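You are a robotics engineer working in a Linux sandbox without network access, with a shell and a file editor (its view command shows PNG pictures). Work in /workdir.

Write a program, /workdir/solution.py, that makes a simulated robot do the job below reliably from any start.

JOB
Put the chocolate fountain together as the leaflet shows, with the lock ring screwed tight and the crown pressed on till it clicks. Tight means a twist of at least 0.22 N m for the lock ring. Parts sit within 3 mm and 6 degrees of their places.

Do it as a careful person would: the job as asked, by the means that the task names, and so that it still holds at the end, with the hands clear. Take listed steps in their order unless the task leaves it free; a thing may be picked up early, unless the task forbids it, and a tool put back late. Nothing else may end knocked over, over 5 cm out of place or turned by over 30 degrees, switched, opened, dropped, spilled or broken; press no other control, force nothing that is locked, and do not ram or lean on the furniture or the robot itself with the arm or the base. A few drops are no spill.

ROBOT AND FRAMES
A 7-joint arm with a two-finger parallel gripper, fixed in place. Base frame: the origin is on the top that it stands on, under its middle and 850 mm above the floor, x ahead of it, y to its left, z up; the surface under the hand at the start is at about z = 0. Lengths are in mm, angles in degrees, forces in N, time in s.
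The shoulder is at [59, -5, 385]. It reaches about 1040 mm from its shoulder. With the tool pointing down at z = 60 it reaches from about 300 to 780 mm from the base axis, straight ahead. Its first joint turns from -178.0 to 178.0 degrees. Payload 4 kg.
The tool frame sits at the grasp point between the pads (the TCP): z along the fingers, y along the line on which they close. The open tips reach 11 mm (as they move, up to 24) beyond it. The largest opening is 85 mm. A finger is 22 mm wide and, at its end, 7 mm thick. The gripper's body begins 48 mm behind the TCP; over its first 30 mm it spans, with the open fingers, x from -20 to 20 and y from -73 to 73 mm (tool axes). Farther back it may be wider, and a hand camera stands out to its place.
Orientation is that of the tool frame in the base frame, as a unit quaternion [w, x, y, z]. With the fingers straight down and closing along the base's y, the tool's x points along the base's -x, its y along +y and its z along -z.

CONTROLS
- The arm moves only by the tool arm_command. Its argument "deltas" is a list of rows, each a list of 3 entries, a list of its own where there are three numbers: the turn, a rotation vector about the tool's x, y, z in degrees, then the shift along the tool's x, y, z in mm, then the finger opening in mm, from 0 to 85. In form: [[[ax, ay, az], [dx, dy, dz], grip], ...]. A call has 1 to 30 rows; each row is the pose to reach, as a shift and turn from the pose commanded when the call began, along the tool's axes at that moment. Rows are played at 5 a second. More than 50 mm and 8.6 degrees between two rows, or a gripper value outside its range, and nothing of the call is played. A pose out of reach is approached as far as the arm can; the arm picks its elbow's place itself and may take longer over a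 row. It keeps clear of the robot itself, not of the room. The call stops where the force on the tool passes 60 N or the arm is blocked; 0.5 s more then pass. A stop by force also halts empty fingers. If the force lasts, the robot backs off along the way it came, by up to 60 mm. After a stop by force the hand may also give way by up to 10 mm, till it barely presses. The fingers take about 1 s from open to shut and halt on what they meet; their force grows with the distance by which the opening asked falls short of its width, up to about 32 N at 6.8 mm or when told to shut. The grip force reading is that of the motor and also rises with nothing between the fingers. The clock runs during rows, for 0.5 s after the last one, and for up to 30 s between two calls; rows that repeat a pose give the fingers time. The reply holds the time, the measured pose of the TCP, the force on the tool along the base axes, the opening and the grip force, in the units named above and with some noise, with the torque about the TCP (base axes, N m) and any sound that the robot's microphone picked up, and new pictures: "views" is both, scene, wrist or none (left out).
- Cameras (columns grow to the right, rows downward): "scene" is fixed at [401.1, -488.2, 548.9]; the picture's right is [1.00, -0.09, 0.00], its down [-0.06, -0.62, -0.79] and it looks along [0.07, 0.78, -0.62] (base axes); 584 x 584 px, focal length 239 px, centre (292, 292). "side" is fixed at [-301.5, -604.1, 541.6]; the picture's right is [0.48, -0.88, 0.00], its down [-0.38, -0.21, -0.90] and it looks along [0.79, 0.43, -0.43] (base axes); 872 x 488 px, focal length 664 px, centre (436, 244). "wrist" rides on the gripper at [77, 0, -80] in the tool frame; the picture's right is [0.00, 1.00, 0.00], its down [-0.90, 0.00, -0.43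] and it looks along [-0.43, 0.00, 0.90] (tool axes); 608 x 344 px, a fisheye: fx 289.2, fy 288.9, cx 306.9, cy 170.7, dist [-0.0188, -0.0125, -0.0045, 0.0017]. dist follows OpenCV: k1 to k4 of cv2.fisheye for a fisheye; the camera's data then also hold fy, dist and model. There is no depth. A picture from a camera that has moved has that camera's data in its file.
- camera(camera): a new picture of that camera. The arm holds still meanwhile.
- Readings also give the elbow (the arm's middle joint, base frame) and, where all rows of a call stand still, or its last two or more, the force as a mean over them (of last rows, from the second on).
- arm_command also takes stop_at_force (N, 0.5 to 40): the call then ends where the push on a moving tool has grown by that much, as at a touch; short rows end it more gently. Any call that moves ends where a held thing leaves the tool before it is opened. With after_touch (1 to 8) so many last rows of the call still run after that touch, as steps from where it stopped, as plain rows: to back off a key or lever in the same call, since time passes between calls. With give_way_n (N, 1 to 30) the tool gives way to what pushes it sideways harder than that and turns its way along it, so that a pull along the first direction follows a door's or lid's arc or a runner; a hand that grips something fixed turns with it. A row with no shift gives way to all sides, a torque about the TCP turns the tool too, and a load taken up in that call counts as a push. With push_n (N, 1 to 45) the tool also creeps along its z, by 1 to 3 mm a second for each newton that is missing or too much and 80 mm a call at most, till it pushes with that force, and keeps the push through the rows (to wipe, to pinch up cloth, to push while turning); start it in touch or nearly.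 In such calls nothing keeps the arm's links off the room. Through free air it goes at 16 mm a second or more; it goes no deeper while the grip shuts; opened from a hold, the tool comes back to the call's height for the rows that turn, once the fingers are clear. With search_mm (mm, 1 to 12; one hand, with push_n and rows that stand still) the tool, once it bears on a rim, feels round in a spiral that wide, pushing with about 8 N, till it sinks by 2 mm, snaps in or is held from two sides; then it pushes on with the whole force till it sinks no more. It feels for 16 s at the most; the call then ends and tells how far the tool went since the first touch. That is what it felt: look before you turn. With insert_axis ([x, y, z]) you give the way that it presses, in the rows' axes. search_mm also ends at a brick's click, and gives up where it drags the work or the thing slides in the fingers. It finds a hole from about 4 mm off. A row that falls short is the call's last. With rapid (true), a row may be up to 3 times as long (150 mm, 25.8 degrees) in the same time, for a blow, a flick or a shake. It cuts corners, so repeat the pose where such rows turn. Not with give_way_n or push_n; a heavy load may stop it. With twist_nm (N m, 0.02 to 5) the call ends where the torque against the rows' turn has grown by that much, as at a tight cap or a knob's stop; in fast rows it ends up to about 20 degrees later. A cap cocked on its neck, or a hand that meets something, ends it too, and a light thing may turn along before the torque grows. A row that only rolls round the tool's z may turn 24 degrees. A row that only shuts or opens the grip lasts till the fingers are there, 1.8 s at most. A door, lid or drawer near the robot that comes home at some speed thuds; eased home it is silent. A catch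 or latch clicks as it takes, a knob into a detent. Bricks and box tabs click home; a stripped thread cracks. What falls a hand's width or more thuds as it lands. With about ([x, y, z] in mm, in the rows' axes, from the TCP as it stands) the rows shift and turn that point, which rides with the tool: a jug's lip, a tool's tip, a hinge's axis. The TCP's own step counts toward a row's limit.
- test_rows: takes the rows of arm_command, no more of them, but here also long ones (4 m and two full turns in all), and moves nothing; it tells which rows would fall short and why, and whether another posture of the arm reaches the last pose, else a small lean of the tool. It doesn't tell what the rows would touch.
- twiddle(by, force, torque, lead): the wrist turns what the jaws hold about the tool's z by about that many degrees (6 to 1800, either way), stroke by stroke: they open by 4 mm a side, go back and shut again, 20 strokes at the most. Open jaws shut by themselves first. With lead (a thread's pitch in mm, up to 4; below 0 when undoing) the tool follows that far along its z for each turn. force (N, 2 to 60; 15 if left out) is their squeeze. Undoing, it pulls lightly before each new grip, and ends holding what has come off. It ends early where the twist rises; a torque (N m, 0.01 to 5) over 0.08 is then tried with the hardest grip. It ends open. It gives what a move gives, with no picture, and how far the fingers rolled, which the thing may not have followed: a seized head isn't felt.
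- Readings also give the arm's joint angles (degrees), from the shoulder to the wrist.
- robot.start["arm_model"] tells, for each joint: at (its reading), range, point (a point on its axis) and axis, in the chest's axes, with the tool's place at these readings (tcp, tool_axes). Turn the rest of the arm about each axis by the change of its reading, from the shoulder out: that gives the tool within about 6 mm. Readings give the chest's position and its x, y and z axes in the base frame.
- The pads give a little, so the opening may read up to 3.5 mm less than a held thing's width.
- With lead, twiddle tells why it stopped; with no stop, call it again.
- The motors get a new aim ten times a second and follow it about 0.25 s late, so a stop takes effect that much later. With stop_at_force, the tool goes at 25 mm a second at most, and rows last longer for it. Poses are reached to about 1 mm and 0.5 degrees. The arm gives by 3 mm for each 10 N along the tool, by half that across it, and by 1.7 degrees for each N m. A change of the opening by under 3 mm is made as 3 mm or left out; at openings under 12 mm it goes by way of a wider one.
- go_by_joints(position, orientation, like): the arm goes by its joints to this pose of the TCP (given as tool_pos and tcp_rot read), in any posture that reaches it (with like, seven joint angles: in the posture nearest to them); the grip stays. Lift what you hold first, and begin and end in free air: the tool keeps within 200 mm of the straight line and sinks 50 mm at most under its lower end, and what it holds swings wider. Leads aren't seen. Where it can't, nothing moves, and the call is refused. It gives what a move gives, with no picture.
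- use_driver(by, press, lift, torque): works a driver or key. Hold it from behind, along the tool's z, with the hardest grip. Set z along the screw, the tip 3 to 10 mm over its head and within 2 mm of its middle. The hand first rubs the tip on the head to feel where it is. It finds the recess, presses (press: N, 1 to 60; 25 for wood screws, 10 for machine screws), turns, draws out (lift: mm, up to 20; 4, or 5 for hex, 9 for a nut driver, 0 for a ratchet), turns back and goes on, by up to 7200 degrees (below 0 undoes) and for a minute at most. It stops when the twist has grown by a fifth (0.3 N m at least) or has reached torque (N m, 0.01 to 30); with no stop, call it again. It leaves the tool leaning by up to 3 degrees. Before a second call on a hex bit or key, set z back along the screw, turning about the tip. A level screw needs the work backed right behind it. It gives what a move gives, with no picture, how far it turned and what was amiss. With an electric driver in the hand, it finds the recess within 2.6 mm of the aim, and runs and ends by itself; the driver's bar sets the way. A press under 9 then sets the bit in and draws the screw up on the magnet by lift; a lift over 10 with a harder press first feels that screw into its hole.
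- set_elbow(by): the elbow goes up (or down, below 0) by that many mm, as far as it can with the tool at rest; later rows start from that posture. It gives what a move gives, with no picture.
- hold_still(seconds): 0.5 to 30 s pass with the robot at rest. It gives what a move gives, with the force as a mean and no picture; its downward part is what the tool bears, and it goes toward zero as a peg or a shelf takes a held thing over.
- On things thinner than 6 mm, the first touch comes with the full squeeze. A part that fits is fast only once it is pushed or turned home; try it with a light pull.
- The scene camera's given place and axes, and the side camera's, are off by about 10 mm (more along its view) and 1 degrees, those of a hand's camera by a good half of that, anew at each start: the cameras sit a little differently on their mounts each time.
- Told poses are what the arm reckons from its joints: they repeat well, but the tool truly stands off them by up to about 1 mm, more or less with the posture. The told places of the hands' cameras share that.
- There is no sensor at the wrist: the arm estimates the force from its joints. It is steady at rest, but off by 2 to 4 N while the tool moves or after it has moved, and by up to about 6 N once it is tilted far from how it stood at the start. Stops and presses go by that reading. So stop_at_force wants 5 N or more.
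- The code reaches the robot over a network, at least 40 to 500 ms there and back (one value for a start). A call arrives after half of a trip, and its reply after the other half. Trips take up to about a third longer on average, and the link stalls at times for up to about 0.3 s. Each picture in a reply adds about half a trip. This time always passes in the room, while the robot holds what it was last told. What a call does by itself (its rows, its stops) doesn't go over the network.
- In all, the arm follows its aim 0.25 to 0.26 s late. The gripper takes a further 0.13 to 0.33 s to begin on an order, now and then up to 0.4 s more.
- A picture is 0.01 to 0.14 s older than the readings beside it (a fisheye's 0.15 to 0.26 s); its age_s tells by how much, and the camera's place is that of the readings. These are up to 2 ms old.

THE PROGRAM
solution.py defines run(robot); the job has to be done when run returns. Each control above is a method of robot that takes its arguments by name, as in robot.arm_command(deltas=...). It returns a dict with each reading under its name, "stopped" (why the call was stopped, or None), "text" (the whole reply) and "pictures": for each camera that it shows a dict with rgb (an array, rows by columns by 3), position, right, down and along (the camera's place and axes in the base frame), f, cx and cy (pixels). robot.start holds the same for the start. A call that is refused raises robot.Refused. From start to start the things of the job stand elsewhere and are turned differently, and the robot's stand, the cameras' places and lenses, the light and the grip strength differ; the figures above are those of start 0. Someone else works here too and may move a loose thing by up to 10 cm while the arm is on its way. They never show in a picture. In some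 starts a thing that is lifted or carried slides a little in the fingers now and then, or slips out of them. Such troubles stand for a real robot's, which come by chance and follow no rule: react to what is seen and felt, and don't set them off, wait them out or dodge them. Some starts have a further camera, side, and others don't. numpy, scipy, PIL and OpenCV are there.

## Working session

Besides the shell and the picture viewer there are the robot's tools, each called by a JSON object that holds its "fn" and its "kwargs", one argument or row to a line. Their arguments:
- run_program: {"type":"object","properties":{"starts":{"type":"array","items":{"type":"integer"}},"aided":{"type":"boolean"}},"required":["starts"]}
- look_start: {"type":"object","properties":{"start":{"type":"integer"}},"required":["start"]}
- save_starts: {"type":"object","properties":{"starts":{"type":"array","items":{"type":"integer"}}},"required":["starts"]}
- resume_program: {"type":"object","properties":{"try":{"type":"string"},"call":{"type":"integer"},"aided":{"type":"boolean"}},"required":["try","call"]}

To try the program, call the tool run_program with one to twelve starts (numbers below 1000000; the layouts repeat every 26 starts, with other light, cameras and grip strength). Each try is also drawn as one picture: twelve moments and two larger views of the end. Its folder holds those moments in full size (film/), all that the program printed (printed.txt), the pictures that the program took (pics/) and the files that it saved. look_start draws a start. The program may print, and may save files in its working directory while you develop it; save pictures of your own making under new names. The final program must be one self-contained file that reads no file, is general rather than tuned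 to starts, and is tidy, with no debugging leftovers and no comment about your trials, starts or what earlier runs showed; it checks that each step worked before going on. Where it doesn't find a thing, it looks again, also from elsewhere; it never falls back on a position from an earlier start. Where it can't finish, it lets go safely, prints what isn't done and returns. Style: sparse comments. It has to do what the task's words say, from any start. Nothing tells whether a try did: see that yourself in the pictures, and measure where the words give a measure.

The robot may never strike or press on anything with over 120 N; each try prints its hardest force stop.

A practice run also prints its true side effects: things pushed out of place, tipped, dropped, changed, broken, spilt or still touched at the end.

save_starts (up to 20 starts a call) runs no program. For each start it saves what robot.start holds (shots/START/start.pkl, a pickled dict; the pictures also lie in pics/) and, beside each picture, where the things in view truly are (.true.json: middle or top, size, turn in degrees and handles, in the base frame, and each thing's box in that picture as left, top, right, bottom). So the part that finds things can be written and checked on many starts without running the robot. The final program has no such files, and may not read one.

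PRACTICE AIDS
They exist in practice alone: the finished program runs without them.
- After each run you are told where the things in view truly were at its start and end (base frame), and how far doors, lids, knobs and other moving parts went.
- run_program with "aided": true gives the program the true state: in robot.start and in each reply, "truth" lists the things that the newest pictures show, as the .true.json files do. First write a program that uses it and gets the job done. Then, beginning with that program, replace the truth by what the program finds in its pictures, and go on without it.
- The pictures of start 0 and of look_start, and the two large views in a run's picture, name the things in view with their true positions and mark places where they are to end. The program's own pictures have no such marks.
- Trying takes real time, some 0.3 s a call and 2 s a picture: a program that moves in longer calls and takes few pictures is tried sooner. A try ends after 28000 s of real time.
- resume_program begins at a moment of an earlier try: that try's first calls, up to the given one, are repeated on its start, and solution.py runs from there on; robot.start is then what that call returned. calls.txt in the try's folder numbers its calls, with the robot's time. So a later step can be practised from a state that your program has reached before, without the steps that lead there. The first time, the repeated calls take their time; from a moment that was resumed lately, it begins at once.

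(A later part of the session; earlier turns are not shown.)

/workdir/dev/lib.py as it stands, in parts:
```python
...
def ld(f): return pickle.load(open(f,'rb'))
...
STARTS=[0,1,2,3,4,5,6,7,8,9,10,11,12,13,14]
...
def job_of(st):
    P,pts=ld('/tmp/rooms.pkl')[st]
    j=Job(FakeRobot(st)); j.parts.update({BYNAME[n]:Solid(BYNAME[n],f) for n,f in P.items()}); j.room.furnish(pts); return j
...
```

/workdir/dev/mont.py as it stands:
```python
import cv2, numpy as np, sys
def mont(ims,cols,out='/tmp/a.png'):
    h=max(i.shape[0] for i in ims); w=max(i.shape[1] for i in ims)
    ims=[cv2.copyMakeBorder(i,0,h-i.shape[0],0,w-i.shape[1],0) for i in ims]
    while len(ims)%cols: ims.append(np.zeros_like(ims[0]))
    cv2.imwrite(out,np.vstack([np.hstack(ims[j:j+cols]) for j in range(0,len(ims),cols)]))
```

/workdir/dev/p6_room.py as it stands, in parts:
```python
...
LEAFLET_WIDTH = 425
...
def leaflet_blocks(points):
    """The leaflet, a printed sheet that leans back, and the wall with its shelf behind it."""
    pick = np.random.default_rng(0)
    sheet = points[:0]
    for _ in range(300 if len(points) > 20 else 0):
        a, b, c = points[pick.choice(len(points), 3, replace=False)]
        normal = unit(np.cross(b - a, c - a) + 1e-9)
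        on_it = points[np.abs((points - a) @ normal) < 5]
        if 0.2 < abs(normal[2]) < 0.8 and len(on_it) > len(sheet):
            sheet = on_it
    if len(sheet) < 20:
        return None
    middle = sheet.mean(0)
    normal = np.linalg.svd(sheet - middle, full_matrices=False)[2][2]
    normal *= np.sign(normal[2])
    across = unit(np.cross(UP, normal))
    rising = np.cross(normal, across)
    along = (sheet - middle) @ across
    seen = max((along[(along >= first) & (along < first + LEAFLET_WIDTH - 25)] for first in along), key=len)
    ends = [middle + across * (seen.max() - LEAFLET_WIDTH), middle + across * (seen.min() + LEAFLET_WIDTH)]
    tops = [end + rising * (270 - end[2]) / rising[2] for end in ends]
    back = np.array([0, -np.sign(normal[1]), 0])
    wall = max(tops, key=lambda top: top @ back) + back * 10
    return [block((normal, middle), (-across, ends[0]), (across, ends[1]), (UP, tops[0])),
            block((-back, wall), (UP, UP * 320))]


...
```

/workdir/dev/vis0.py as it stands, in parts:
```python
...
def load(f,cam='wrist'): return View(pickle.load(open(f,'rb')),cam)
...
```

```bash
cd /workdir/dev; cat p8_job.py; cat dbg.py; cat build.sh
```

```text
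# ---------------------------------------------------------------- the job

# low: height of the finger tips on the part; width: what they close on; leans: of the hand, the best first;
# over: height of the foot when it is clear over the fountain; snug: where its close fit begins; seat: where it ends.
Step = namedtuple("Step", "low width leans over snug seat")
STEPS = {
    BASIN: Step(17, 4, (0, 15, 30), 112, 95, 70),
    RING: Step(3.5, 58, (0, 12, 25), 106, 95, 82),
    AUGER: Step(124.5, 10.6, (0, 15, 27, 58), 116, 96, 78),
    COLUMN: Step(117, 32, (15, 0, 58, 27), 230, 200, 78),
    LARGE: Step(22.7, 51.7, (45,), 226, 142, 109.3),
    MEDIUM: Step(19.6, 45.6, (45, 35, 25), 226, 176, 145.3),
    SMALL: Step(18, 39.7, (45, 35, 25), 250, 209, 177.8),
    CROWN: Step(5, 48, (0, 12, 25, 38), 232, 222, 213),
}
RING_HOME, CROWN_HOME = 73.0, 212.0
WALL_FLARE = 8.5
LIFT = 55.0


def opening_for(shape):
    return min(85.0, STEPS[shape].width + 26)


def grasp_pose(part, heading, lean, side=0):
    """The tool's place and axes for a grip across the part or, at a `side` of the basin, on its wall."""
    step = STEPS[part.shape]
    height = step.low + 11 * (math.sin(math.radians(lean)) + math.cos(math.radians(lean)))
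    radius = 84.1 + height * math.tan(math.radians(WALL_FLARE))
    spin = part.axes @ turn(UP * heading)
    axes = spin @ turn([-side * WALL_FLARE, 0, 0]) @ hand_frame(0, lean)
    return part.foot + spin @ [0, side * radius, height] - axes[:, 2] * (tip_length(step.width) - 11), axes


def into_tool(part, place, axes):
    return Solid(part.shape, (part.foot - place) @ axes, part.axis @ axes)


def out_of_tool(held, place, axes):
    return Solid(held.shape, place + axes @ held.foot, axes @ held.axis)


def pose_for(held, foot, axes):
    """The tool's pose, with axes near these, that has the held part upright with its foot there."""
    axes = upright(axes @ held.axis).T @ axes
    return foot - axes @ held.foot, axes


def station(azimuth, radius, height=390.0):
    """Joint angles for a look down from above the table."""
    lean = np.interp(radius, (320, 620), (15, 40))
    return solve(SHOULDER * [1, 1, 0] + level(azimuth) * radius + UP * height, hand_frame(azimuth, lean), 0, 1)


class Job:
    def __init__(self, robot):
        self.robot, self.arm, self.room = robot, Arm(robot), Room(robot.start)
        self.parts = self.room.parts
        self.built = [BASE]
        self.error = np.zeros(6)
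        self.held = None

    # ---- getting about and looking

    def travel(self, goal, lowest=0.0):
        arm = self.arm
        skip = (self.held.shape,) if self.held else ()
        for way in self.room.route(arm.joints, goal, body_of(arm.gap, self.held), skip, lowest):
            arm.follow(way)

    def look(self):
        return View(self.arm.stay(1, views="wrist"), self.error)

    def look_from(self, stations):
        self.arm.set_grip(85)
        views = []
        for joints in stations:
            self.travel(joints)
            views.append(self.look())
        return views

    def look_round(self, aside=0.0):
        return self.look_from([station(azimuth + aside, 320 + 3 * aside) for azimuth in range(-80, 81, 32)]
                              + [station(azimuth + aside, 620 + 3 * aside) for azimuth in range(40, -41, -20)])

    def survey(self):
        shapes, views = [BASE, *STEPS], []
        for aside in (0, 10, -10):
            views += self.look_round(aside)
            self.error = calibrate_on_texture(views)
            for wanted in ((BASE, BASIN), shapes):
                found = identify(views, wanted, ())
                low = [part for shape, part in found.items() if not shape.tall]
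                self.error = calibrate_on_parts(views, low, self.error)
            if len(found) == len(shapes):
                break
        else:
            raise Trouble("could not find the " + ", ".join(shape.name for shape in shapes if shape not in found))
        self.parts.update({shape: confirm(views, part).solid for shape, part in found.items()})
        self.room.furnish(standing_points(views))
        base = self.parts[BASE]
        facing_out = math.degrees(math.atan2(base.foot[1], base.foot[0] - SHOULDER[0]))
        close = self.look_from([solve(base.at(200), hand_frame(facing_out + spin), 0, 1) for spin in (0, 120, -120)])
        self.error = calibrate_on_parts(views + close, low, self.error)
        self.parts[BASE] = fit(close, base, 6, 0.3).solid

    def search(self, shape):
        """Finds a part that is not where it was."""
        was = self.parts[shape].foot
        known = [part for part in self.parts.values() if part.shape is not shape]
        out = was - SHOULDER
        azimuth, distance = math.degrees(math.atan2(out[1], out[0])), math.hypot(*out[:2])
        radius = np.interp(distance, (284, 757), (320, 620))
        apart = math.degrees(110 / radius)
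        views = self.look_from([station(azimuth + k * apart, radius, 360) for k in (-1, 0, 1)])
        found = identify(views, [shape], known, was[:2] - 220, was[:2] + 220)
        if not found:
            found = identify(views + self.look_round(), [shape], known)
        if not found:
            raise Trouble(f"could not find the {shape.name}")
        self.parts[shape] = found[shape]

    def fountain(self):
        return [self.parts[shape] for shape in self.built]

    def others(self, shape):
        return [part for part in self.parts.values() if part.shape is not shape
                and np.linalg.norm((part.foot - self.arm.place)[:2]) < 250]

    # ---- choosing the grip

    def plan_seat(self, held, near):
        """The cost of the best way to hold this part over the fountain, and the joint angles there."""
        step, body = STEPS[held.shape], body_of(opening_for(held.shape), held)
        seat = self.parts[BASE].at(step.seat)
        rise = step.over - step.seat
        options = []
        for spin in range(0, 360, 20):
            place, axes = pose_for(held, seat, turn(UP * spin) @ forward(near)[1])
            cost, joints = self.room.posture(place, axes, (rise / 2, rise + 25), body, (held.shape, *self.built), near)
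            if joints is not None:
                options.append((cost, solve(place + UP * rise, axes, joints[2], np.sign(joints[5]))))
        return min(options, key=lambda option: option[0], default=(math.inf, None))

    def plan_grasp(self, part):
        """The heading, lean and side of the best grip, and the joint angles above it."""
        shape = part.shape
        body = body_of(opening_for(shape))
        best = math.inf, None, None
        for rank, lean in enumerate(STEPS[shape].leans):
            for side in (1, -1) if shape is BASIN else (0,):
                options = []
                for heading in range(0, 360, 15):
                    place, axes = grasp_pose(part, heading, lean, side)
                    cost, joints = self.room.posture(place, axes, (LIFT, 2.5 * LIFT), body, (shape,))
                    if joints is not None:
                        options.append((cost + 4 * rank, heading, joints))
                for cost, heading, joints in sorted(options, key=lambda option: option[0])[:3]:
                    if cost < best[0]:
                        place, axes = grasp_pose(part, heading, lean, side)
                        cost += self.plan_seat(into_tool(part, place, axes), joints)[0]
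                        if cost < best[0]:
                            best = cost, (heading, lean, side), solve(place + UP * LIFT, axes, joints[2], np.sign(joints[5]))
        if best[1] is None:
            raise Trouble(f"the {shape.name} cannot be reached")
        return best[1:]

    # ---- taking a part

    def take(self, shape):
        arm, step = self.arm, STEPS[shape]
        grip, above = self.plan_grasp(self.parts[shape])
        self.travel(above, 200)
        arm.set_grip(opening_for(shape))
        views = [self.look()]
        rise = 0.3 if shape.tall else 1.0
        found = fit(views, self.parts[shape], 7, rise, 1.0, self.others(shape))
        if found.support < 0.42:
            raise Trouble(f"the {shape.name} is not where it was")
        if not arm.move(*grasp_pose(found.solid, *grip), step=5, stop_at_force=8):
            raise Trouble(f"the fingers met something at the {shape.name}")
        views.append(self.look())
        if fit(views[1:], found.solid, 2, rise, others=self.others(shape)).support < 0.35:
            raise Trouble(f"the {shape.name} is not between the fingers")
        part = self.parts[shape] = fit(views, found.solid, 2, rise, 1.0, self.others(shape)).solid
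        place, axes = grasp_pose(part, *grip)
        if np.linalg.norm(place - arm.aim[0]) > 0.8:
            arm.move(place, axes)
        arm.set_grip(max(0, step.width - 10))
        arm.stay()
        self.held = into_tool(part, arm.place, arm.axes)
        self.check_hold()
        arm.shift(UP * 12, step=4)
        arm.shift(UP * (step.over - part.foot[2] if self.on_fountain(part) else 45 if shape.tall else 28), step=12)
        self.check_hold()

    def on_fountain(self, part):
        return np.linalg.norm((part.at(part.shape.height / 2) - self.parts[BASE].foot)[:2]) < BASE.radius

    def holding(self):
        return self.held is not None and abs(self.arm.gap - STEPS[self.held.shape].width + 0.5) < 3.5

    def check_hold(self):
        if not self.holding():
            raise Trouble(f"the {self.held.shape.name} is not in the hand")

    def measure_held(self, view):
        """Where the part is in the hand, in case it has slid or swung between the fingers."""
        shape, fountain = self.held.shape, self.fountain()
        pinch = UP * (tip_length(self.arm.gap) - 11)
        span = 6 if shape is BASIN else 1.2 if shape.tall else 2
        best = fit([view], out_of_tool(self.held, *view.tool), span, 0.7, 0.4, fountain)
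        rating = best.support + 0.07
        for swing in (0, 2.5, -2.5, 5, -5, 8, -8, 12, -12, 17, -17, 23, -23):
            spin = turn([0, swing, 0])
            guess = out_of_tool(Solid(shape, pinch + spin @ (self.held.foot - pinch), spin @ self.held.axis), *view.tool)
            for slide in (0, 4, 8, 12, 16, -4, -8) if rating < 0.85 - 0.02 * abs(swing) or rating < 0.55 else ():
                found = fit([view], guess.moved(-UP * slide), span, 1.5, 1.0, fountain)
                worth = found.support - 0.002 * abs(slide) - 0.003 * abs(swing)
                if worth > rating:
                    best, rating = found, worth
        if best.support < 0.35:
            raise Trouble(f"the {shape.name} is not seen in the hand")
        self.held = into_tool(best.solid, *view.tool)
        return best.solid

    # ---- putting it on

    def measure_fountain(self, view, others=()):
        shift, support = fit_together(view, self.fountain(), 6, others)
        if support < 0.35:
            raise Trouble("the fountain is not where it was")
        for shape in self.built:
            self.parts[shape] = self.parts[shape].moved(shift)

    def aim(self, shape):
        """Holds the part upright over the fountain; returns the point on the axis at table level."""
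        for _ in range(4):
            self.check_hold()
            view = self.look()
            part = self.measure_held(view)
            self.measure_fountain(view, [part])
            origin = self.parts[BASE].foot.copy()
            if COLUMN in self.built:
                origin[:2] = fit([view], self.parts[COLUMN], 1.5, 0.3, 0.1, [part]).solid.at(COLUMN.height)[:2]
            goal = origin + UP * STEPS[shape].over
            self.arm.move(*pose_for(self.held, goal, self.arm.aim[1]), step=10)
            if np.linalg.norm(part.foot - goal) < 3 and lean_of(part.axis) < 1.5:
                break
        return origin

    def held_height(self, origin):
        return out_of_tool(self.held, self.arm.place, self.arm.axes).foot[2] - origin[2]

    def sink(self, shape, origin, steer):
        """Goes down till the part bears on something, slowly where it may catch."""
        arm, step = self.arm, STEPS[shape]
        for height, pace in ((step.snug + 9, 5), (step.snug + 3, 2), (step.snug - 4, 1.2),
                             (step.seat + 14, 4), (step.seat + 3, 2), (step.seat - 9, 1)):
            drop = self.held_height(origin) - height
            if drop > 1:
                pose = (pose_for(self.held, origin + UP * height, arm.aim[1]) if steer and height > step.snug
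                        else (arm.aim[0] - UP * drop,))
                if not arm.move(*pose, step=pace, stop_at_force=6):
                    break
        self.check_hold()

    def lower(self, shape, origin):
        """Lets the part down the axis, feeling for the fit where it catches; True when it is on its seat."""
        arm, step = self.arm, STEPS[shape]
        home = step.seat + (13 if shape.tall else 2.5)
        for searches in range(3):
            self.sink(shape, origin, searches == 0)
            if self.held_height(origin) > home:
                self.measure_held(self.look())
            if self.held_height(origin) < home:
                return True
            if searches < 2:
                arm.stay(search_mm=3, push_n=8, insert_axis=(-UP @ arm.axes).tolist())
        return False

    def put_on(self, shape):
        arm, step = self.arm, STEPS[shape]
        if not self.on_fountain(self.parts[shape]):
            _, over = self.plan_seat(self.held, arm.joints)
            if over is None:
                raise Trouble(f"the {shape.name} cannot be brought over the fountain")
            self.travel(over)
        for _ in range(3):
            origin = self.aim(shape)
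            if self.lower(shape, origin):
                break
            arm.shift(UP * (step.over + 3 - self.held_height(origin)), step=10)
        else:
            raise Trouble(f"the {shape.name} does not go on")
        self.parts[shape] = Solid(shape, origin + UP * step.seat)
        self.let_go(step.over - step.seat + 10)

    def let_go(self, rise):
        self.arm.set_grip(opening_for(self.held.shape))
        self.held = None
        self.arm.shift(UP * rise)

    def check_seat(self, shape, height):
        view = self.look()
        self.built.append(shape)
        self.measure_fountain(view)
        self.built.remove(shape)
        found = fit([view], self.parts[shape], 3, 2.0, 1.5, [part for part in self.fountain() if part.shape is not shape])
        return found

    def recover(self, shape):
        arm = self.arm
        if self.holding():
            raise Trouble("stuck")
        self.held = None
        arm.set_grip(opening_for(shape))
        arm.shift(UP * LIFT)
        self.search(shape)

    def mount(self, shape):
        for _ in range(5):
            try:
                self.take(shape)
                self.put_on(shape)
                self.check_seat(shape, STEPS[shape].seat)
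                self.built.append(shape)
                return
            except Trouble as trouble:
                print(trouble)
                self.recover(shape)
        raise Trouble(f"the {shape.name} is not on")

    def build(self):
        self.survey()
        for shape in STEPS:
            self.mount(shape)
            if shape is RING:
                self.screw_ring()
        self.press_crown()

    def press_crown(self):
        arm, crown = self.arm, self.parts[CROWN]
        axes = hand_frame(math.degrees(math.atan2(crown.foot[1], crown.foot[0] - SHOULDER[0])))
        place = crown.at(CROWN.height + tip_length(38))
        self.travel(solve(place + UP * 25, axes, 0, 1))
        arm.set_grip(38)
        arm.move(place + UP * 5, axes)
        for force in (24, 34, 45):
            arm.shift(-UP * 10, step=1, stop_at_force=5)
            clicked = "snap" in arm.stay(12, push_n=force)["text"]
            arm.move(place + UP * 5, axes, step=3)
            if clicked:
                break
        arm.move(place + UP * 50, axes)
        self.check_seat(CROWN, CROWN_HOME)

    def screw_ring(self):
        arm = self.arm
        ring = self.parts[RING]
        heading = math.degrees(math.atan2(ring.foot[1], ring.foot[0] - SHOULDER[0]))
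        place, axes = grasp_pose(ring, heading, 0)
        self.travel(solve(place + UP * 40, axes, 0, 1))
        arm.set_grip(72)
        arm.move(place + UP * 1.5, axes, step=10)
        for _ in range(3):
            reply = arm.note(self.robot.twiddle(by=1300, force=15, torque=0.3, lead=3))
            if "rose" in reply["text"]:
                break
        arm.grip = arm.gap
        arm.set_grip(0)
        arm.stay(3, push_n=12)
        arm.move(arm.aim[0], arm.aim[1] @ turn(UP * 28), spin_step=1, push_n=12, twist_nm=0.5)
        for _ in range(2):
            arm.move(arm.aim[0], arm.aim[1] @ turn(UP * 2.5), spin_step=0.5, push_n=12)
        arm.set_grip(72)
        arm.shift(UP * 45)
        self.parts[RING] = Solid(RING, ring.foot * [1, 1, 0] + UP * (self.parts[BASE].foot[2] + RING_HOME))
        self.check_seat(RING, RING_HOME)


def run(robot):
    Job(robot).build()


# ================= debugging wrapper (not part of the final program)
import pickle as _pk, time as _tm, traceback as _tb
np.set_printoptions(suppress=True, precision=1, linewidth=200)
_SKIP = ('time','tool_pos','tcp_rot','contact_force','torque','finger_gap','grip_force','joint angles','elbow','chest position','chest axes','mean force',"joints allow a turn about the tool's z of")
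_state = dict(n=0, views=[], job=None, truth={})
class _Spy:
    def __init__(s, r): s._r = r; s.start = r.start; s.Refused = r.Refused
    def __getattr__(s, name):
        def call(**kw):
            try: r = getattr(s._r, name)(**kw)
            except s.Refused as e:
                _state['n'] += 1; print('   REFUSED', name, e); raise
            _state['n'] += 1
            for t in r.get('truth', []): _state['truth'][t['name']] = t
            extra = ' | '.join(l for l in r['text'].split('\n') if l.split(':')[0] not in _SKIP)
            if 'wrist' in r.get('pictures', {}): extra = ''
            o = {k: v for k, v in kw.items() if k not in ('deltas', 'position', 'orientation', 'like', 'insert_axis')}
            j = _state['job']; hs = ''
            if j is not None and 'tool_pos' in r and r.get('truth'):
                P, A = pose_of(r)
                if j.held:
                    for t in r['truth']:
                        if j.held.shape.name.split()[0] in t['name']: hs = f"H{(np.array(t['centre']) - P) @ A} tilt {t['tilt']}"
                if name == 'twiddle' or 'push_n' in kw or _state.get('loud'):
                    hs += f" T{r['torque']} roll {math.degrees(math.atan2(A[1,0],A[0,0])):.2f} " + str([(t['name'][-4:], t['yaw'], t['foot_top_z'][0]) for t in r['truth'] if t['name'][-4:] in ('ring', 'base', 'rown')])
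            extra = hs + ' ' + extra
            print(f"   #{_state['n']} {name[:5]} {len(kw.get('deltas', []))} {o or ''} t{r['time']} p{r.get('tool_pos')} F{r.get('contact_force')} gap {r.get('finger_gap')} q3 {r.get('joint angles',[0]*3)[2]} {extra[:420]}")
            return r
        return call
def _wrap(owner, name, show=None):
    f = getattr(owner, name)
    def g(self, *a, **k):
        print(f"> {name} {' '.join(x.name for x in a if isinstance(x, Shape))}")
        out = f(self, *a, **k)
        if show: print('  ', name, '=', show(self, out, *a))
        return out
    setattr(owner, name, g)
def _s(p): return f"{p.shape.name} foot {p.foot} tilt {p.axis[:2]*57.3}"
_fit0, _tog0, _look0 = fit, fit_together, Job.look
def fit(views, solid, *a, **k):
    f = _fit0(views, solid, *a, **k)
    if _state['job'].parts and len(views) <= 2 and len(_state['views']) > 14 and not _state.get('quiet'):
        print(f"     fit v{[v.index for v in views]} {_s(f.solid)} moved {f.solid.foot - solid.foot} sup {f.support:.2f} n {f.count}")
        _state['views'][views[-1].index]['fits'].append((f.solid.shape.name, f.solid.foot, f.solid.axis, f.support))
    return f
def fit_together(view, solids, *a, **k):
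    shift, sup = _tog0(view, solids, *a, **k)
    print(f"     together v{view.index} base {solids[0].foot + shift} moved {shift} sup {sup:.2f}")
    _state['views'][view.index]['stack'] = [(s.shape.name, s.foot + shift, s.axis) for s in solids]
    return shift, sup
_id0 = identify
def identify(*a, **k):
    _state['quiet'] = True
    out = _id0(*a, **k); _state['quiet'] = False
    print('     identify', [_s(p) for p in out.values()] if len(out) < 4 else len(out))
    return out
def _look(self):
    v = _look0(self); v.index = len(_state['views']); r = dict(self.arm.reading)
    _state['views'].append(dict(reading=r, error=self.error.copy(), fits=[], stack=[], call=_state['n']))
    if self.held and r.get('truth'):
        print('     truth', [(t['name'], t['centre'], t['tilt'], t['foot_top_z']) for t in r['truth'] if self.held.shape.name.split()[0] in t['name']])
    return v
Job.look = _look
for _n in [n for n in vars(Job) if n in 'take put_on search screw_ring press_crown recover tighten set_down find_fountain'.split()]: _wrap(Job, _n)
_wrap(Job, 'survey', lambda j, o: f"{np.round(j.error,2).tolist()} " + '; '.join(f'{p.shape.name} {p.foot}' for p in j.parts.values()))
_wrap(Job, 'plan_grasp', lambda j, o, *a: o)
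_wrap(Job, 'lower', lambda j, o, shape, origin: (o, round(j.held_height(origin) - STEPS[shape].seat, 1) if j.held else None))
_mh0 = Job.measure_held
def _mh(self, view):
    _state['quiet'] = True; before = out_of_tool(self.held, *view.tool)
    try: p = _mh0(self, view)
    finally: _state['quiet'] = False; _state['views'][view.index]['held'] = (before.shape.name, before.foot, before.axis); _state['views'][view.index]['stack'] = [(s.shape.name, s.foot, s.axis) for s in self.fountain()]
    f = _fit0([view], p, 1, 0.1, 0.1, self.fountain())
    print(f"     held v{view.index} {_s(p)} moved {p.foot - before.foot} sup {f.support:.2f} n {f.count}")
    _state['views'][view.index]['fits'].append((p.shape.name, p.foot, p.axis, f.support))
    return p
Job.measure_held = _mh
def _loud(name):
    f = getattr(Job, name)
    def g(self, *a):
        _state['loud'] = True
        try: return f(self, *a)
        finally: _state['loud'] = False
    setattr(Job, name, g)
_loud('screw_ring'); _loud('press_crown')
_init0 = Job.__init__
def _init(self, robot): _init0(self, robot); _state['job'] = self
Job.__init__ = _init
_tinit = Trouble.__init__
def _ti(self, *a): print('!! TROUBLE', *a); Exception.__init__(self, *a)
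Trouble.__init__ = _ti
_run0 = run
def run(robot):
    t0 = _tm.process_time()
    try: _run0(_Spy(robot))
    except Exception: print(_tb.format_exc()[-900:])
    finally:
        _pk.dump(_state['views'], open('views.pkl', 'wb'))
        print('cpu', round(_tm.process_time() - t0), 'views', len(_state['views']))
        print('\n' * 3 + ' ' * 3000)
#!/bin/bash
cd /workdir
if [ "$1" = final ]; then cat dev/p[0-9]_*.py > solution.py; else cat dev/p[0-9]_*.py dev/dbg.py $1 > solution.py; fi
python3 -c "import ast;ast.parse(open('/workdir/solution.py').read())"; wc -l solution.py
```

```bash
cd /workdir/dev; cat lib.py; cat /tmp/plan.py; cat /tmp/slides.py; nproc; ls ../runs | tail -20
```

```text
import sys, glob, pickle, time, os
sys.path.insert(0,'/workdir/dev')
from mont import mont
for _f in sorted(glob.glob('/workdir/dev/p[0-9]*_*.py')):
    exec(compile(open(_f).read(),_f,'exec'))
np.set_printoptions(suppress=True,precision=2,linewidth=170)
def ld(f): return pickle.load(open(f,'rb'))
def overlay(view,solids,sc=3,pad=14,others=(),size=None,dots=True):
    P=[]
    for s in solids:
        pts,_=seen_outline(view,s,[o for o in list(solids)+list(others) if o is not s]); P.append(view.project(s.world(pts)))
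    P=np.vstack(P)
    if len(P)==0: return np.zeros((50,50,3),np.uint8)
    lo=np.maximum(P.min(0)-pad,0).astype(int); hi=np.minimum(P.max(0)+pad,[607,343]).astype(int)
    if size: sc=size/max(hi-lo)
    im=(255*(view.rgb[lo[1]:hi[1],lo[0]:hi[0],::-1]/255.)**0.75).astype(np.uint8)
    im=cv2.resize(im,None,fx=sc,fy=sc,interpolation=cv2.INTER_CUBIC)
    if dots:
        for p in P: cv2.circle(im,tuple(np.round(((p-lo+0.5)*sc-0.5)*8).astype(int)),8,(0,0,255),-1,cv2.LINE_AA,3)
    return im
SH={'fountain base':BASE,'fountain basin':BASIN,'lock ring':RING,'fountain auger':AUGER,'fountain column':COLUMN,'large fountain tier':LARGE,'medium fountain tier':MEDIUM,'small fountain tier':SMALL,'fountain crown':CROWN}
def true_solids(s):
    T={}
    for f in glob.glob(f'/workdir/shots/{s%26}/pics/*.true.json'):
        import json
        J=json.load(open(f)); J=J if isinstance(J,list) else J.get('things',J)
        for t in J: T[t['name']]=t
    return solids_of(T.values())
def solids_of(T):
    out={}
    for t in T:
        if t['name'] in SH:
            sh=SH[t['name']]; c=np.array(t['centre'],float)
            if sh is BASE: c[:2]+=4*level(t['yaw']+90)[:2]
            out[sh]=Solid(sh,[c[0],c[1],t['foot_top_z'][0] if t['tilt']==0 else c[2]-sh.height/2])
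    return out
def rzmap(pairs,rs,zs,others=()):
    """pairs: (view, solid); support of each circle, visibility from the solid"""
    a=np.linspace(0,2*np.pi,72,endpoint=False); e=np.stack([np.cos(a),np.sin(a),0*a],-1)
    S=np.zeros((len(zs),len(rs)))
    for v,s in pairs:
        g=np.log(v.colour.mean(2)+25); gx=cv2.Sobel(g,cv2.CV_32F,1,0,ksize=3)/8; gy=cv2.Sobel(g,cv2.CV_32F,0,1,ksize=3)/8
        for i,z in enumerate(zs):
            uv=v.project(s.world(rs[:,None,None]*e+UP*z)); t=unit(np.roll(uv,-1,1)-np.roll(uv,1,1))
            A=v.sample(gx,uv,cv2.INTER_CUBIC); B=v.sample(gy,uv,cv2.INTER_CUBIC); gn=A*t[...,1]-B*t[...,0]; gt=A*t[...,0]+B*t[...,1]
            S[i]+=(np.sqrt(np.maximum(gn**2-2*gt**2,0)+1e-4)**0.5*v.shows(uv)).mean(1)
    return S/len(pairs)
def rzshow(S,rs,zs,sh,sc=8,n=10):
    from scipy.ndimage import maximum_filter
    d=rs[1]-rs[0]; m=(S==maximum_filter(S,size=(int(3/d)|1,int(1.5/d)|1))); I=np.argwhere(m); I=I[np.argsort(-S[m])][:n]
    print(sh.name,[(round(float(rs[j]),1),round(float(zs[i]),1),round(float(S[i,j])*1000)) for i,j in I])
    im=cv2.applyColorMap((255*(S-S.min())/(S.max()-S.min())).astype(np.uint8)[::-1],cv2.COLORMAP_VIRIDIS)
    im=cv2.resize(im,None,fx=sc*d,fy=sc*d,interpolation=cv2.INTER_CUBIC)
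    P=np.column_stack([(sh.section[:,0]-rs[0]+d/2)*sc,(zs[-1]-sh.section[:,1]+d/2)*sc]).astype(np.int32)
    cv2.polylines(im,[P],True,(0,0,255),1)
    return im
def bundle(groups,e,zsig=0.001,span=0):
    """groups: list of (views, solid)"""
    def arrange(v):
        out=[]
        for k,(V,s) in enumerate(groups):
            m=s.moved(v[6+3*k:9+3*k])
            for w in V: w.mount(e+v[:6]); out.append((w,m))
        return out
    v,sup,n=align(arrange,[4,4,4,.5,.5,.5]+[3,3,zsig]*len(groups)); arrange(v)
    return e+v[:6],[s.moved(v[6+3*k:9+3*k]) for k,(V,s) in enumerate(groups)],sup
def refine(pairs,extra=(),walls=()):
    sh=pairs[0][1].shape; out=[]
    import copy
    for kind,item in [('rim',r) for r in list(sh.rims)+list(extra)]+[('wall',w) for w in list(sh.walls)+list(walls)]:
        one=copy.copy(sh); one.rims=np.array([item] if kind=='rim' else []).reshape(-1,2); one.walls=np.array([item] if kind=='wall' else []).reshape(-1,4)
        if kind=='wall': one.rims=np.array([[0.01,-500]])
        def arrange(v):
            o=[]
            for view,s in pairs:
                m=Solid(one,s.foot+s.axis*v[1],s.axis); k=1+v[0]/item[0]; base=m.axes.copy()
                m.world=lambda P,m=m,k=k: (P*[k,k,1])@m.axes.T+m.foot
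                m.hides=lambda P,eye,m=m,k=k,s=s: s.hides(s.world(m.local(P)/[k,k,1]),eye)
                o.append((view,m))
            return o
        v,sup,n=align(arrange,[2,3 if kind=='rim' else 0.01])
        print(f'   {sh.name} {kind} {np.array(item)} -> dr {v[0]:.2f} dz {v[1]:.2f}  support {sup:.2f} n {n}')
def survey_of(s): return ld(glob.glob(f'/workdir/runs/01[79]_start{s}/survey.pkl')[0])
STARTS=[0,1,2,3,4,5,6,7,8,9,10,11,12,13,14]
BYNAME={s.name:s for s in SH.values()}
class FakeRobot:
    def __init__(s,st): s.start=ld(f'/workdir/shots/{st}/start.pkl')
def job_of(st):
    P,pts=ld('/tmp/rooms.pkl')[st]
    j=Job(FakeRobot(st)); j.parts.update({BYNAME[n]:Solid(BYNAME[n],f) for n,f in P.items()}); j.room.furnish(pts); return j
def views_of(d):
    V=ld(d+'/views.pkl'); out=[]
    for i,x in enumerate(V):
        v=View(x['reading'],x['error']); v.x=x; v.index=i
        v.stack=[Solid(BYNAME[n],f,a) for n,f,a in x['stack']]
        v.truth={SH[t['name']]:t for t in x['reading'].get('truth',[]) if t['name'] in SH}
        v.before=Solid(BYNAME[x['held'][0]],*x['held'][1:]) if 'held' in x else None
        out.append(v)
    return out
exec(open('/workdir/dev/lib.py').read())
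from multiprocessing import Pool
def one(st):
    j=job_of(st); out=[]; q=station(0,320); t=time.time()
    for sh in STEPS:
        part=j.parts[sh]; g,above=j.plan_grasp(part)
        w=j.room.route(q,above,body_of(85),(),200); h1=max(forward(x)[0][2] for x in w[1])
        held=into_tool(part,*grasp_pose(part,*g)); c,over=j.plan_seat(held,above)
        w=j.room.route(above,over,body_of(STEPS[sh].width,held),(sh,)); h2=[out_of_tool(held,*forward(x)[:2]).foot[2] for x in w[1]]
        out.append(f"{g[1]}:{h1:.0f}/{min(h2):.0f}-{max(h2):.0f}")
        j.parts[sh]=Solid(sh,j.parts[BASE].at(STEPS[sh].seat)); j.built.append(sh); q=over
    return st,*out,round(time.time()-t)
if __name__=='__main__':
    with Pool(2) as p:
        for r in p.imap(one,STARTS): print(*r)
import sys,re,numpy as np
for d in sys.argv[1:]:
    print('==',d); last=None; name=''
    for l in open(d+'/printed.txt'):
        if l.startswith('> take'): name=l[7:].strip(); last=None; first=None
        m=re.search(r'#(\d+) (\w+).* t([\d.]+) p(\[.*?\]).*gap ([\d.]+).* H\[(.*?)\] tilt (\d+)',l)
        if m:
            h=np.array(m[6].split(),float)
            if last is not None and (np.linalg.norm(h-last[0])>2.2 or abs(int(m[7])-last[1])>3): print('  ',name,'#'+m[1],m[2],'t',m[3],'p',m[4],'gap',m[5],'moved',(h-last[0]).round(1),'tilt',last[1],'->',m[7])
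            last=h,int(m[7])
2
018_start13
019_start1
019_start10
019_start11
019_start12
019_start14
019_start3
019_start4
019_start5
019_start6
019_start7
019_start8
019_start9
020_start0
020_start2
021_start0
022_start0
022_start13
022_start2
022_start7
```

View /workdir/start0/pics/000_side.png

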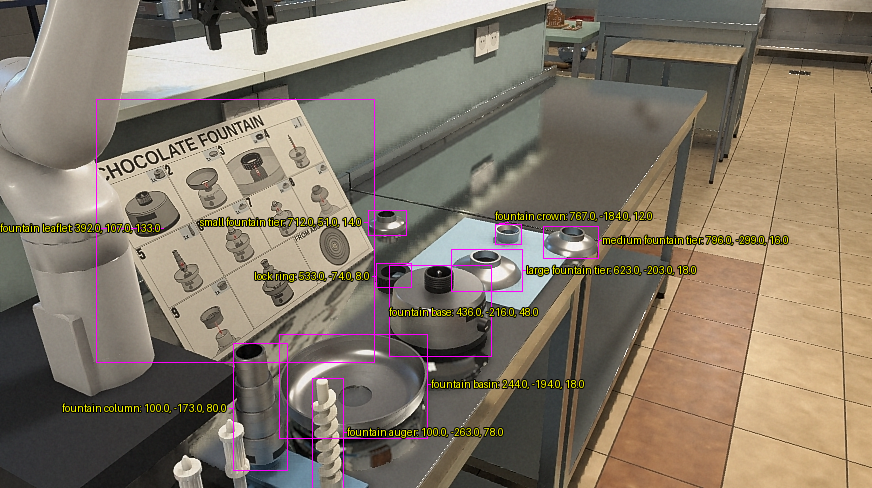

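```bash
cd /workdir; cat > /tmp/leaf.py <<'E'
exec(open('/workdir/dev/lib.py').read())
import json
R=ld('/tmp/rooms.pkl')
for st in STARTS:
    P,pts=R[st]
    T={}
    for f in glob.glob(f'/workdir/shots/{st%26}/pics/*.true.json'):
        J=json.load(open(f)); J=J if isinstance(J,list) else J.get('things',J)
        for t in J: T[t['name']]=t
    L=T['fountain leaflet']; c=np.array(L['centre'])
    j=job_of(st)
    n,o=j.room.blocks[0]
    across=n[2]
    on=pts[np.abs(pts@n[0]-o[0])<5]
    a=np.sort((on-c)@across)
    print(st,c,L['size'] if 'size' in L else '', 'ends',round(-o[1]-c@across),round(o[2]-c@across),'pts',len(a),a[[0,2,10,-11,-3,-1]].round(), 'ax',across)
E
python3 /tmp/leaf.py
```

```text
0 [392. 107. 133.] [420.0, 193.0, 265.0] ends -235 215 pts 332 [-210. -196. -170.  175.  187.  211.] ax [ 1. -0.  0.]Traceback (most recent call last):
  File "/tmp/leaf.py", line 10, in <module>
    L=T['fountain leaflet']; c=np.array(L['centre'])
      ~^^^^^^^^^^^^^^^^^^^^
KeyError: 'fountain leaflet'
```

```bash
cd /workdir; python3 - <<'E'
import re
s=open('/tmp/leaf.py').read()
s=s.replace("L=T['fountain leaflet']","L=T.get('fountain leaflet',dict(centre=pts.mean(0).round()))")
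open('/tmp/leaf.py','w').write(s)
E
python3 /tmp/leaf.py; ls shots/1/pics; grep -o "leaflet[^;]*" runs/019_start1/*.txt | head
```

```text
0 [392. 107. 133.] [420.0, 193.0, 265.0] ends -235 215 pts 332 [-210. -196. -170.  175.  187.  211.] ax [ 1. -0.  0.]
1 [483. 101. 150.]  ends -250 284 pts 341 [-141. -138. -127.  151.  162.  175.] ax [ 1.    0.01 -0.  ]
2 [ 692. -223.  152.]  ends -230 223 pts 333 [-202. -202. -194.  167.  187.  195.] ax [-1.    0.05  0.  ]
3 [ 601. -134.  122.]  ends -247 206 pts 291 [-219. -203. -180.  157.  175.  190.] ax [-1. -0.  0.]
4 [364. 132. 133.] [420.0, 193.0, 265.0] ends -239 255 pts 212 [-170. -169. -158.  148.  158.  186.] ax [ 1.  0. -0.]
5 [416.  85. 146.]  ends -289 166 pts 287 [-259. -259. -232.  113.  134.  136.] ax [ 1.    0.03 -0.  ]
6 [410. 110. 133.] [420.0, 193.0, 265.0] ends -225 229 pts 348 [-196. -189. -169.  178.  199.  200.] ax [ 1.    0.04 -0.  ]
7 [469.  95. 156.]  ends -277 178 pts 342 [-247. -241. -216.  125.  139.  148.] ax [ 1.   -0.02  0.  ]
8 [351. 117. 133.] [420.0, 193.0, 265.0] ends -235 225 pts 318 [-200. -195. -169.  171.  176.  190.] ax [ 1.    0.02 -0.  ]
9 [386.  71. 133.] [420.0, 193.0, 265.0] ends -234 229 pts 302 [-196. -195. -188.  166.  181.  191.] ax [ 1.   -0.02  0.  ]
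10 [393. 121. 133.] [420.0, 193.0, 265.0] ends -224 229 pts 300 [-196. -194. -168.  171.  200.  201.] ax [ 1. -0.  0.]
11 [429. 102. 141.]  ends -278 177 pts 353 [-248. -247. -240.  125.  139.  147.] ax [ 1.   0.1 -0. ]
12 [ 734. -230.  142.]  ends -224 229 pts 453 [-196. -196. -192.  180.  200.  201.] ax [-1.   -0.02  0.  ]
13 [ 550. -160.  133.] [420.0, 193.0, 265.0] ends -230 229 pts 268 [-211. -196. -181.  144.  192.  195.] ax [-1. -0.  0.]
14 [421. 102. 133.] [420.0, 193.0, 265.0] ends -239 229 pts 325 [-196. -196. -164.  170.  181.  186.] ax [ 0.99  0.13 -0.  ]
000_scene.json
000_scene.png
000_scene.true.json
000_side.json
000_side.png
000_side.true.json
000_wrist.json
000_wrist.png
000_wrist.true.json
```

```bash
cd /workdir; python3 - <<'E'
p='dev/p6_room.py'
s=open(p).read()
old="    ends = [middle + across * (seen.max() - LEAFLET_WIDTH), middle + across * (seen.min() + LEAFLET_WIDTH)]\n"
new="    unseen = min(45, LEAFLET_WIDTH - np.ptp(seen))\n    ends = [middle + across * (seen.min() - unseen), middle + across * (seen.max() + unseen)]\n"
assert old in s
open(p,'w').write(s.replace(old,new))
E
timeout 570 python3 /tmp/plan.py
```

```text
0 0:390/176-176 0:200/156-156 15:213/183-183 58:316/242-242 45:378/256-256 45:271/256-256 45:340/396-396 12:440/256-256 7
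1 0:390/175-175 25:254/135-135 15:238/183-183 58:319/243-243 45:391/256-256 45:272/256-256 35:340/256-256 0:294/239-276 7
2 0:390/175-175 0:200/156-156 58:209/143-143 15:263/255-255 45:372/256-256 45:300/255-255 45:269/236-250 12:292/256-256 5
3 0:390/176-176 25:200/176-176 58:210/143-143 15:280/255-255 45:373/256-256 45:272/256-256 45:408/257-257 25:292/256-256 5
4 0:390/176-176 25:200/136-136 15:214/183-183 58:317/242-242 45:385/257-257 45:272/257-257 45:340/396-396 12:440/256-256 6
5 0:390/175-175 0:200/155-155 15:214/183-183 58:318/243-243 45:370/255-255 45:420/257-257 35:270/257-257 25:300/256-256 6
6 0:390/175-175 25:200/135-135 15:213/183-183 58:318/243-243 45:377/256-256 45:340/256-256 45:269/256-256 0:292/276-276 6
7 0:390/176-176 25:200/176-176 15:214/143-143 15:268/256-256 45:373/257-257 45:340/257-257 45:270/236-251 0:293/276-276 6
8 0:390/174-174 0:200/155-155 15:214/183-183 58:315/243-243 45:389/256-256 45:400/256-256 35:420/257-257 0:293/222-296 6
9 0:390/175-175 25:200/135-135 15:214/183-183 58:317/243-243 45:419/256-256 45:340/255-255 45:268/236-250 12:291/256-256 6
10 0:390/175-175 12:200/135-135 15:214/183-183 58:314/243-243 45:382/257-257 45:271/256-256 45:340/416-416 0:460/276-276 6
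11 0:390/175-175 0:200/155-155 15:214/183-183 58:318/243-243 45:390/256-256 45:340/256-256 45:340/256-256 25:293/256-256 6
12 0:390/175-175 0:200/198-198 58:210/143-143 15:263/255-255 45:390/258-258 45:272/256-256 45:269/236-251 25:345/256-256 5
13 0:390/175-175 25:200/137-137 58:360/182-182 58:401/243-243 45:368/256-256 45:270/256-256 45:268/236-250 12:298/255-255 5
14 0:390/175-175 0:200/156-156 15:214/183-183 58:318/243-243 45:391/257-257 45:271/256-256 45:269/237-251 12:292/256-256 6
```

```bash
cd /workdir; dev/build.sh
```

```text
1279 solution.py
```

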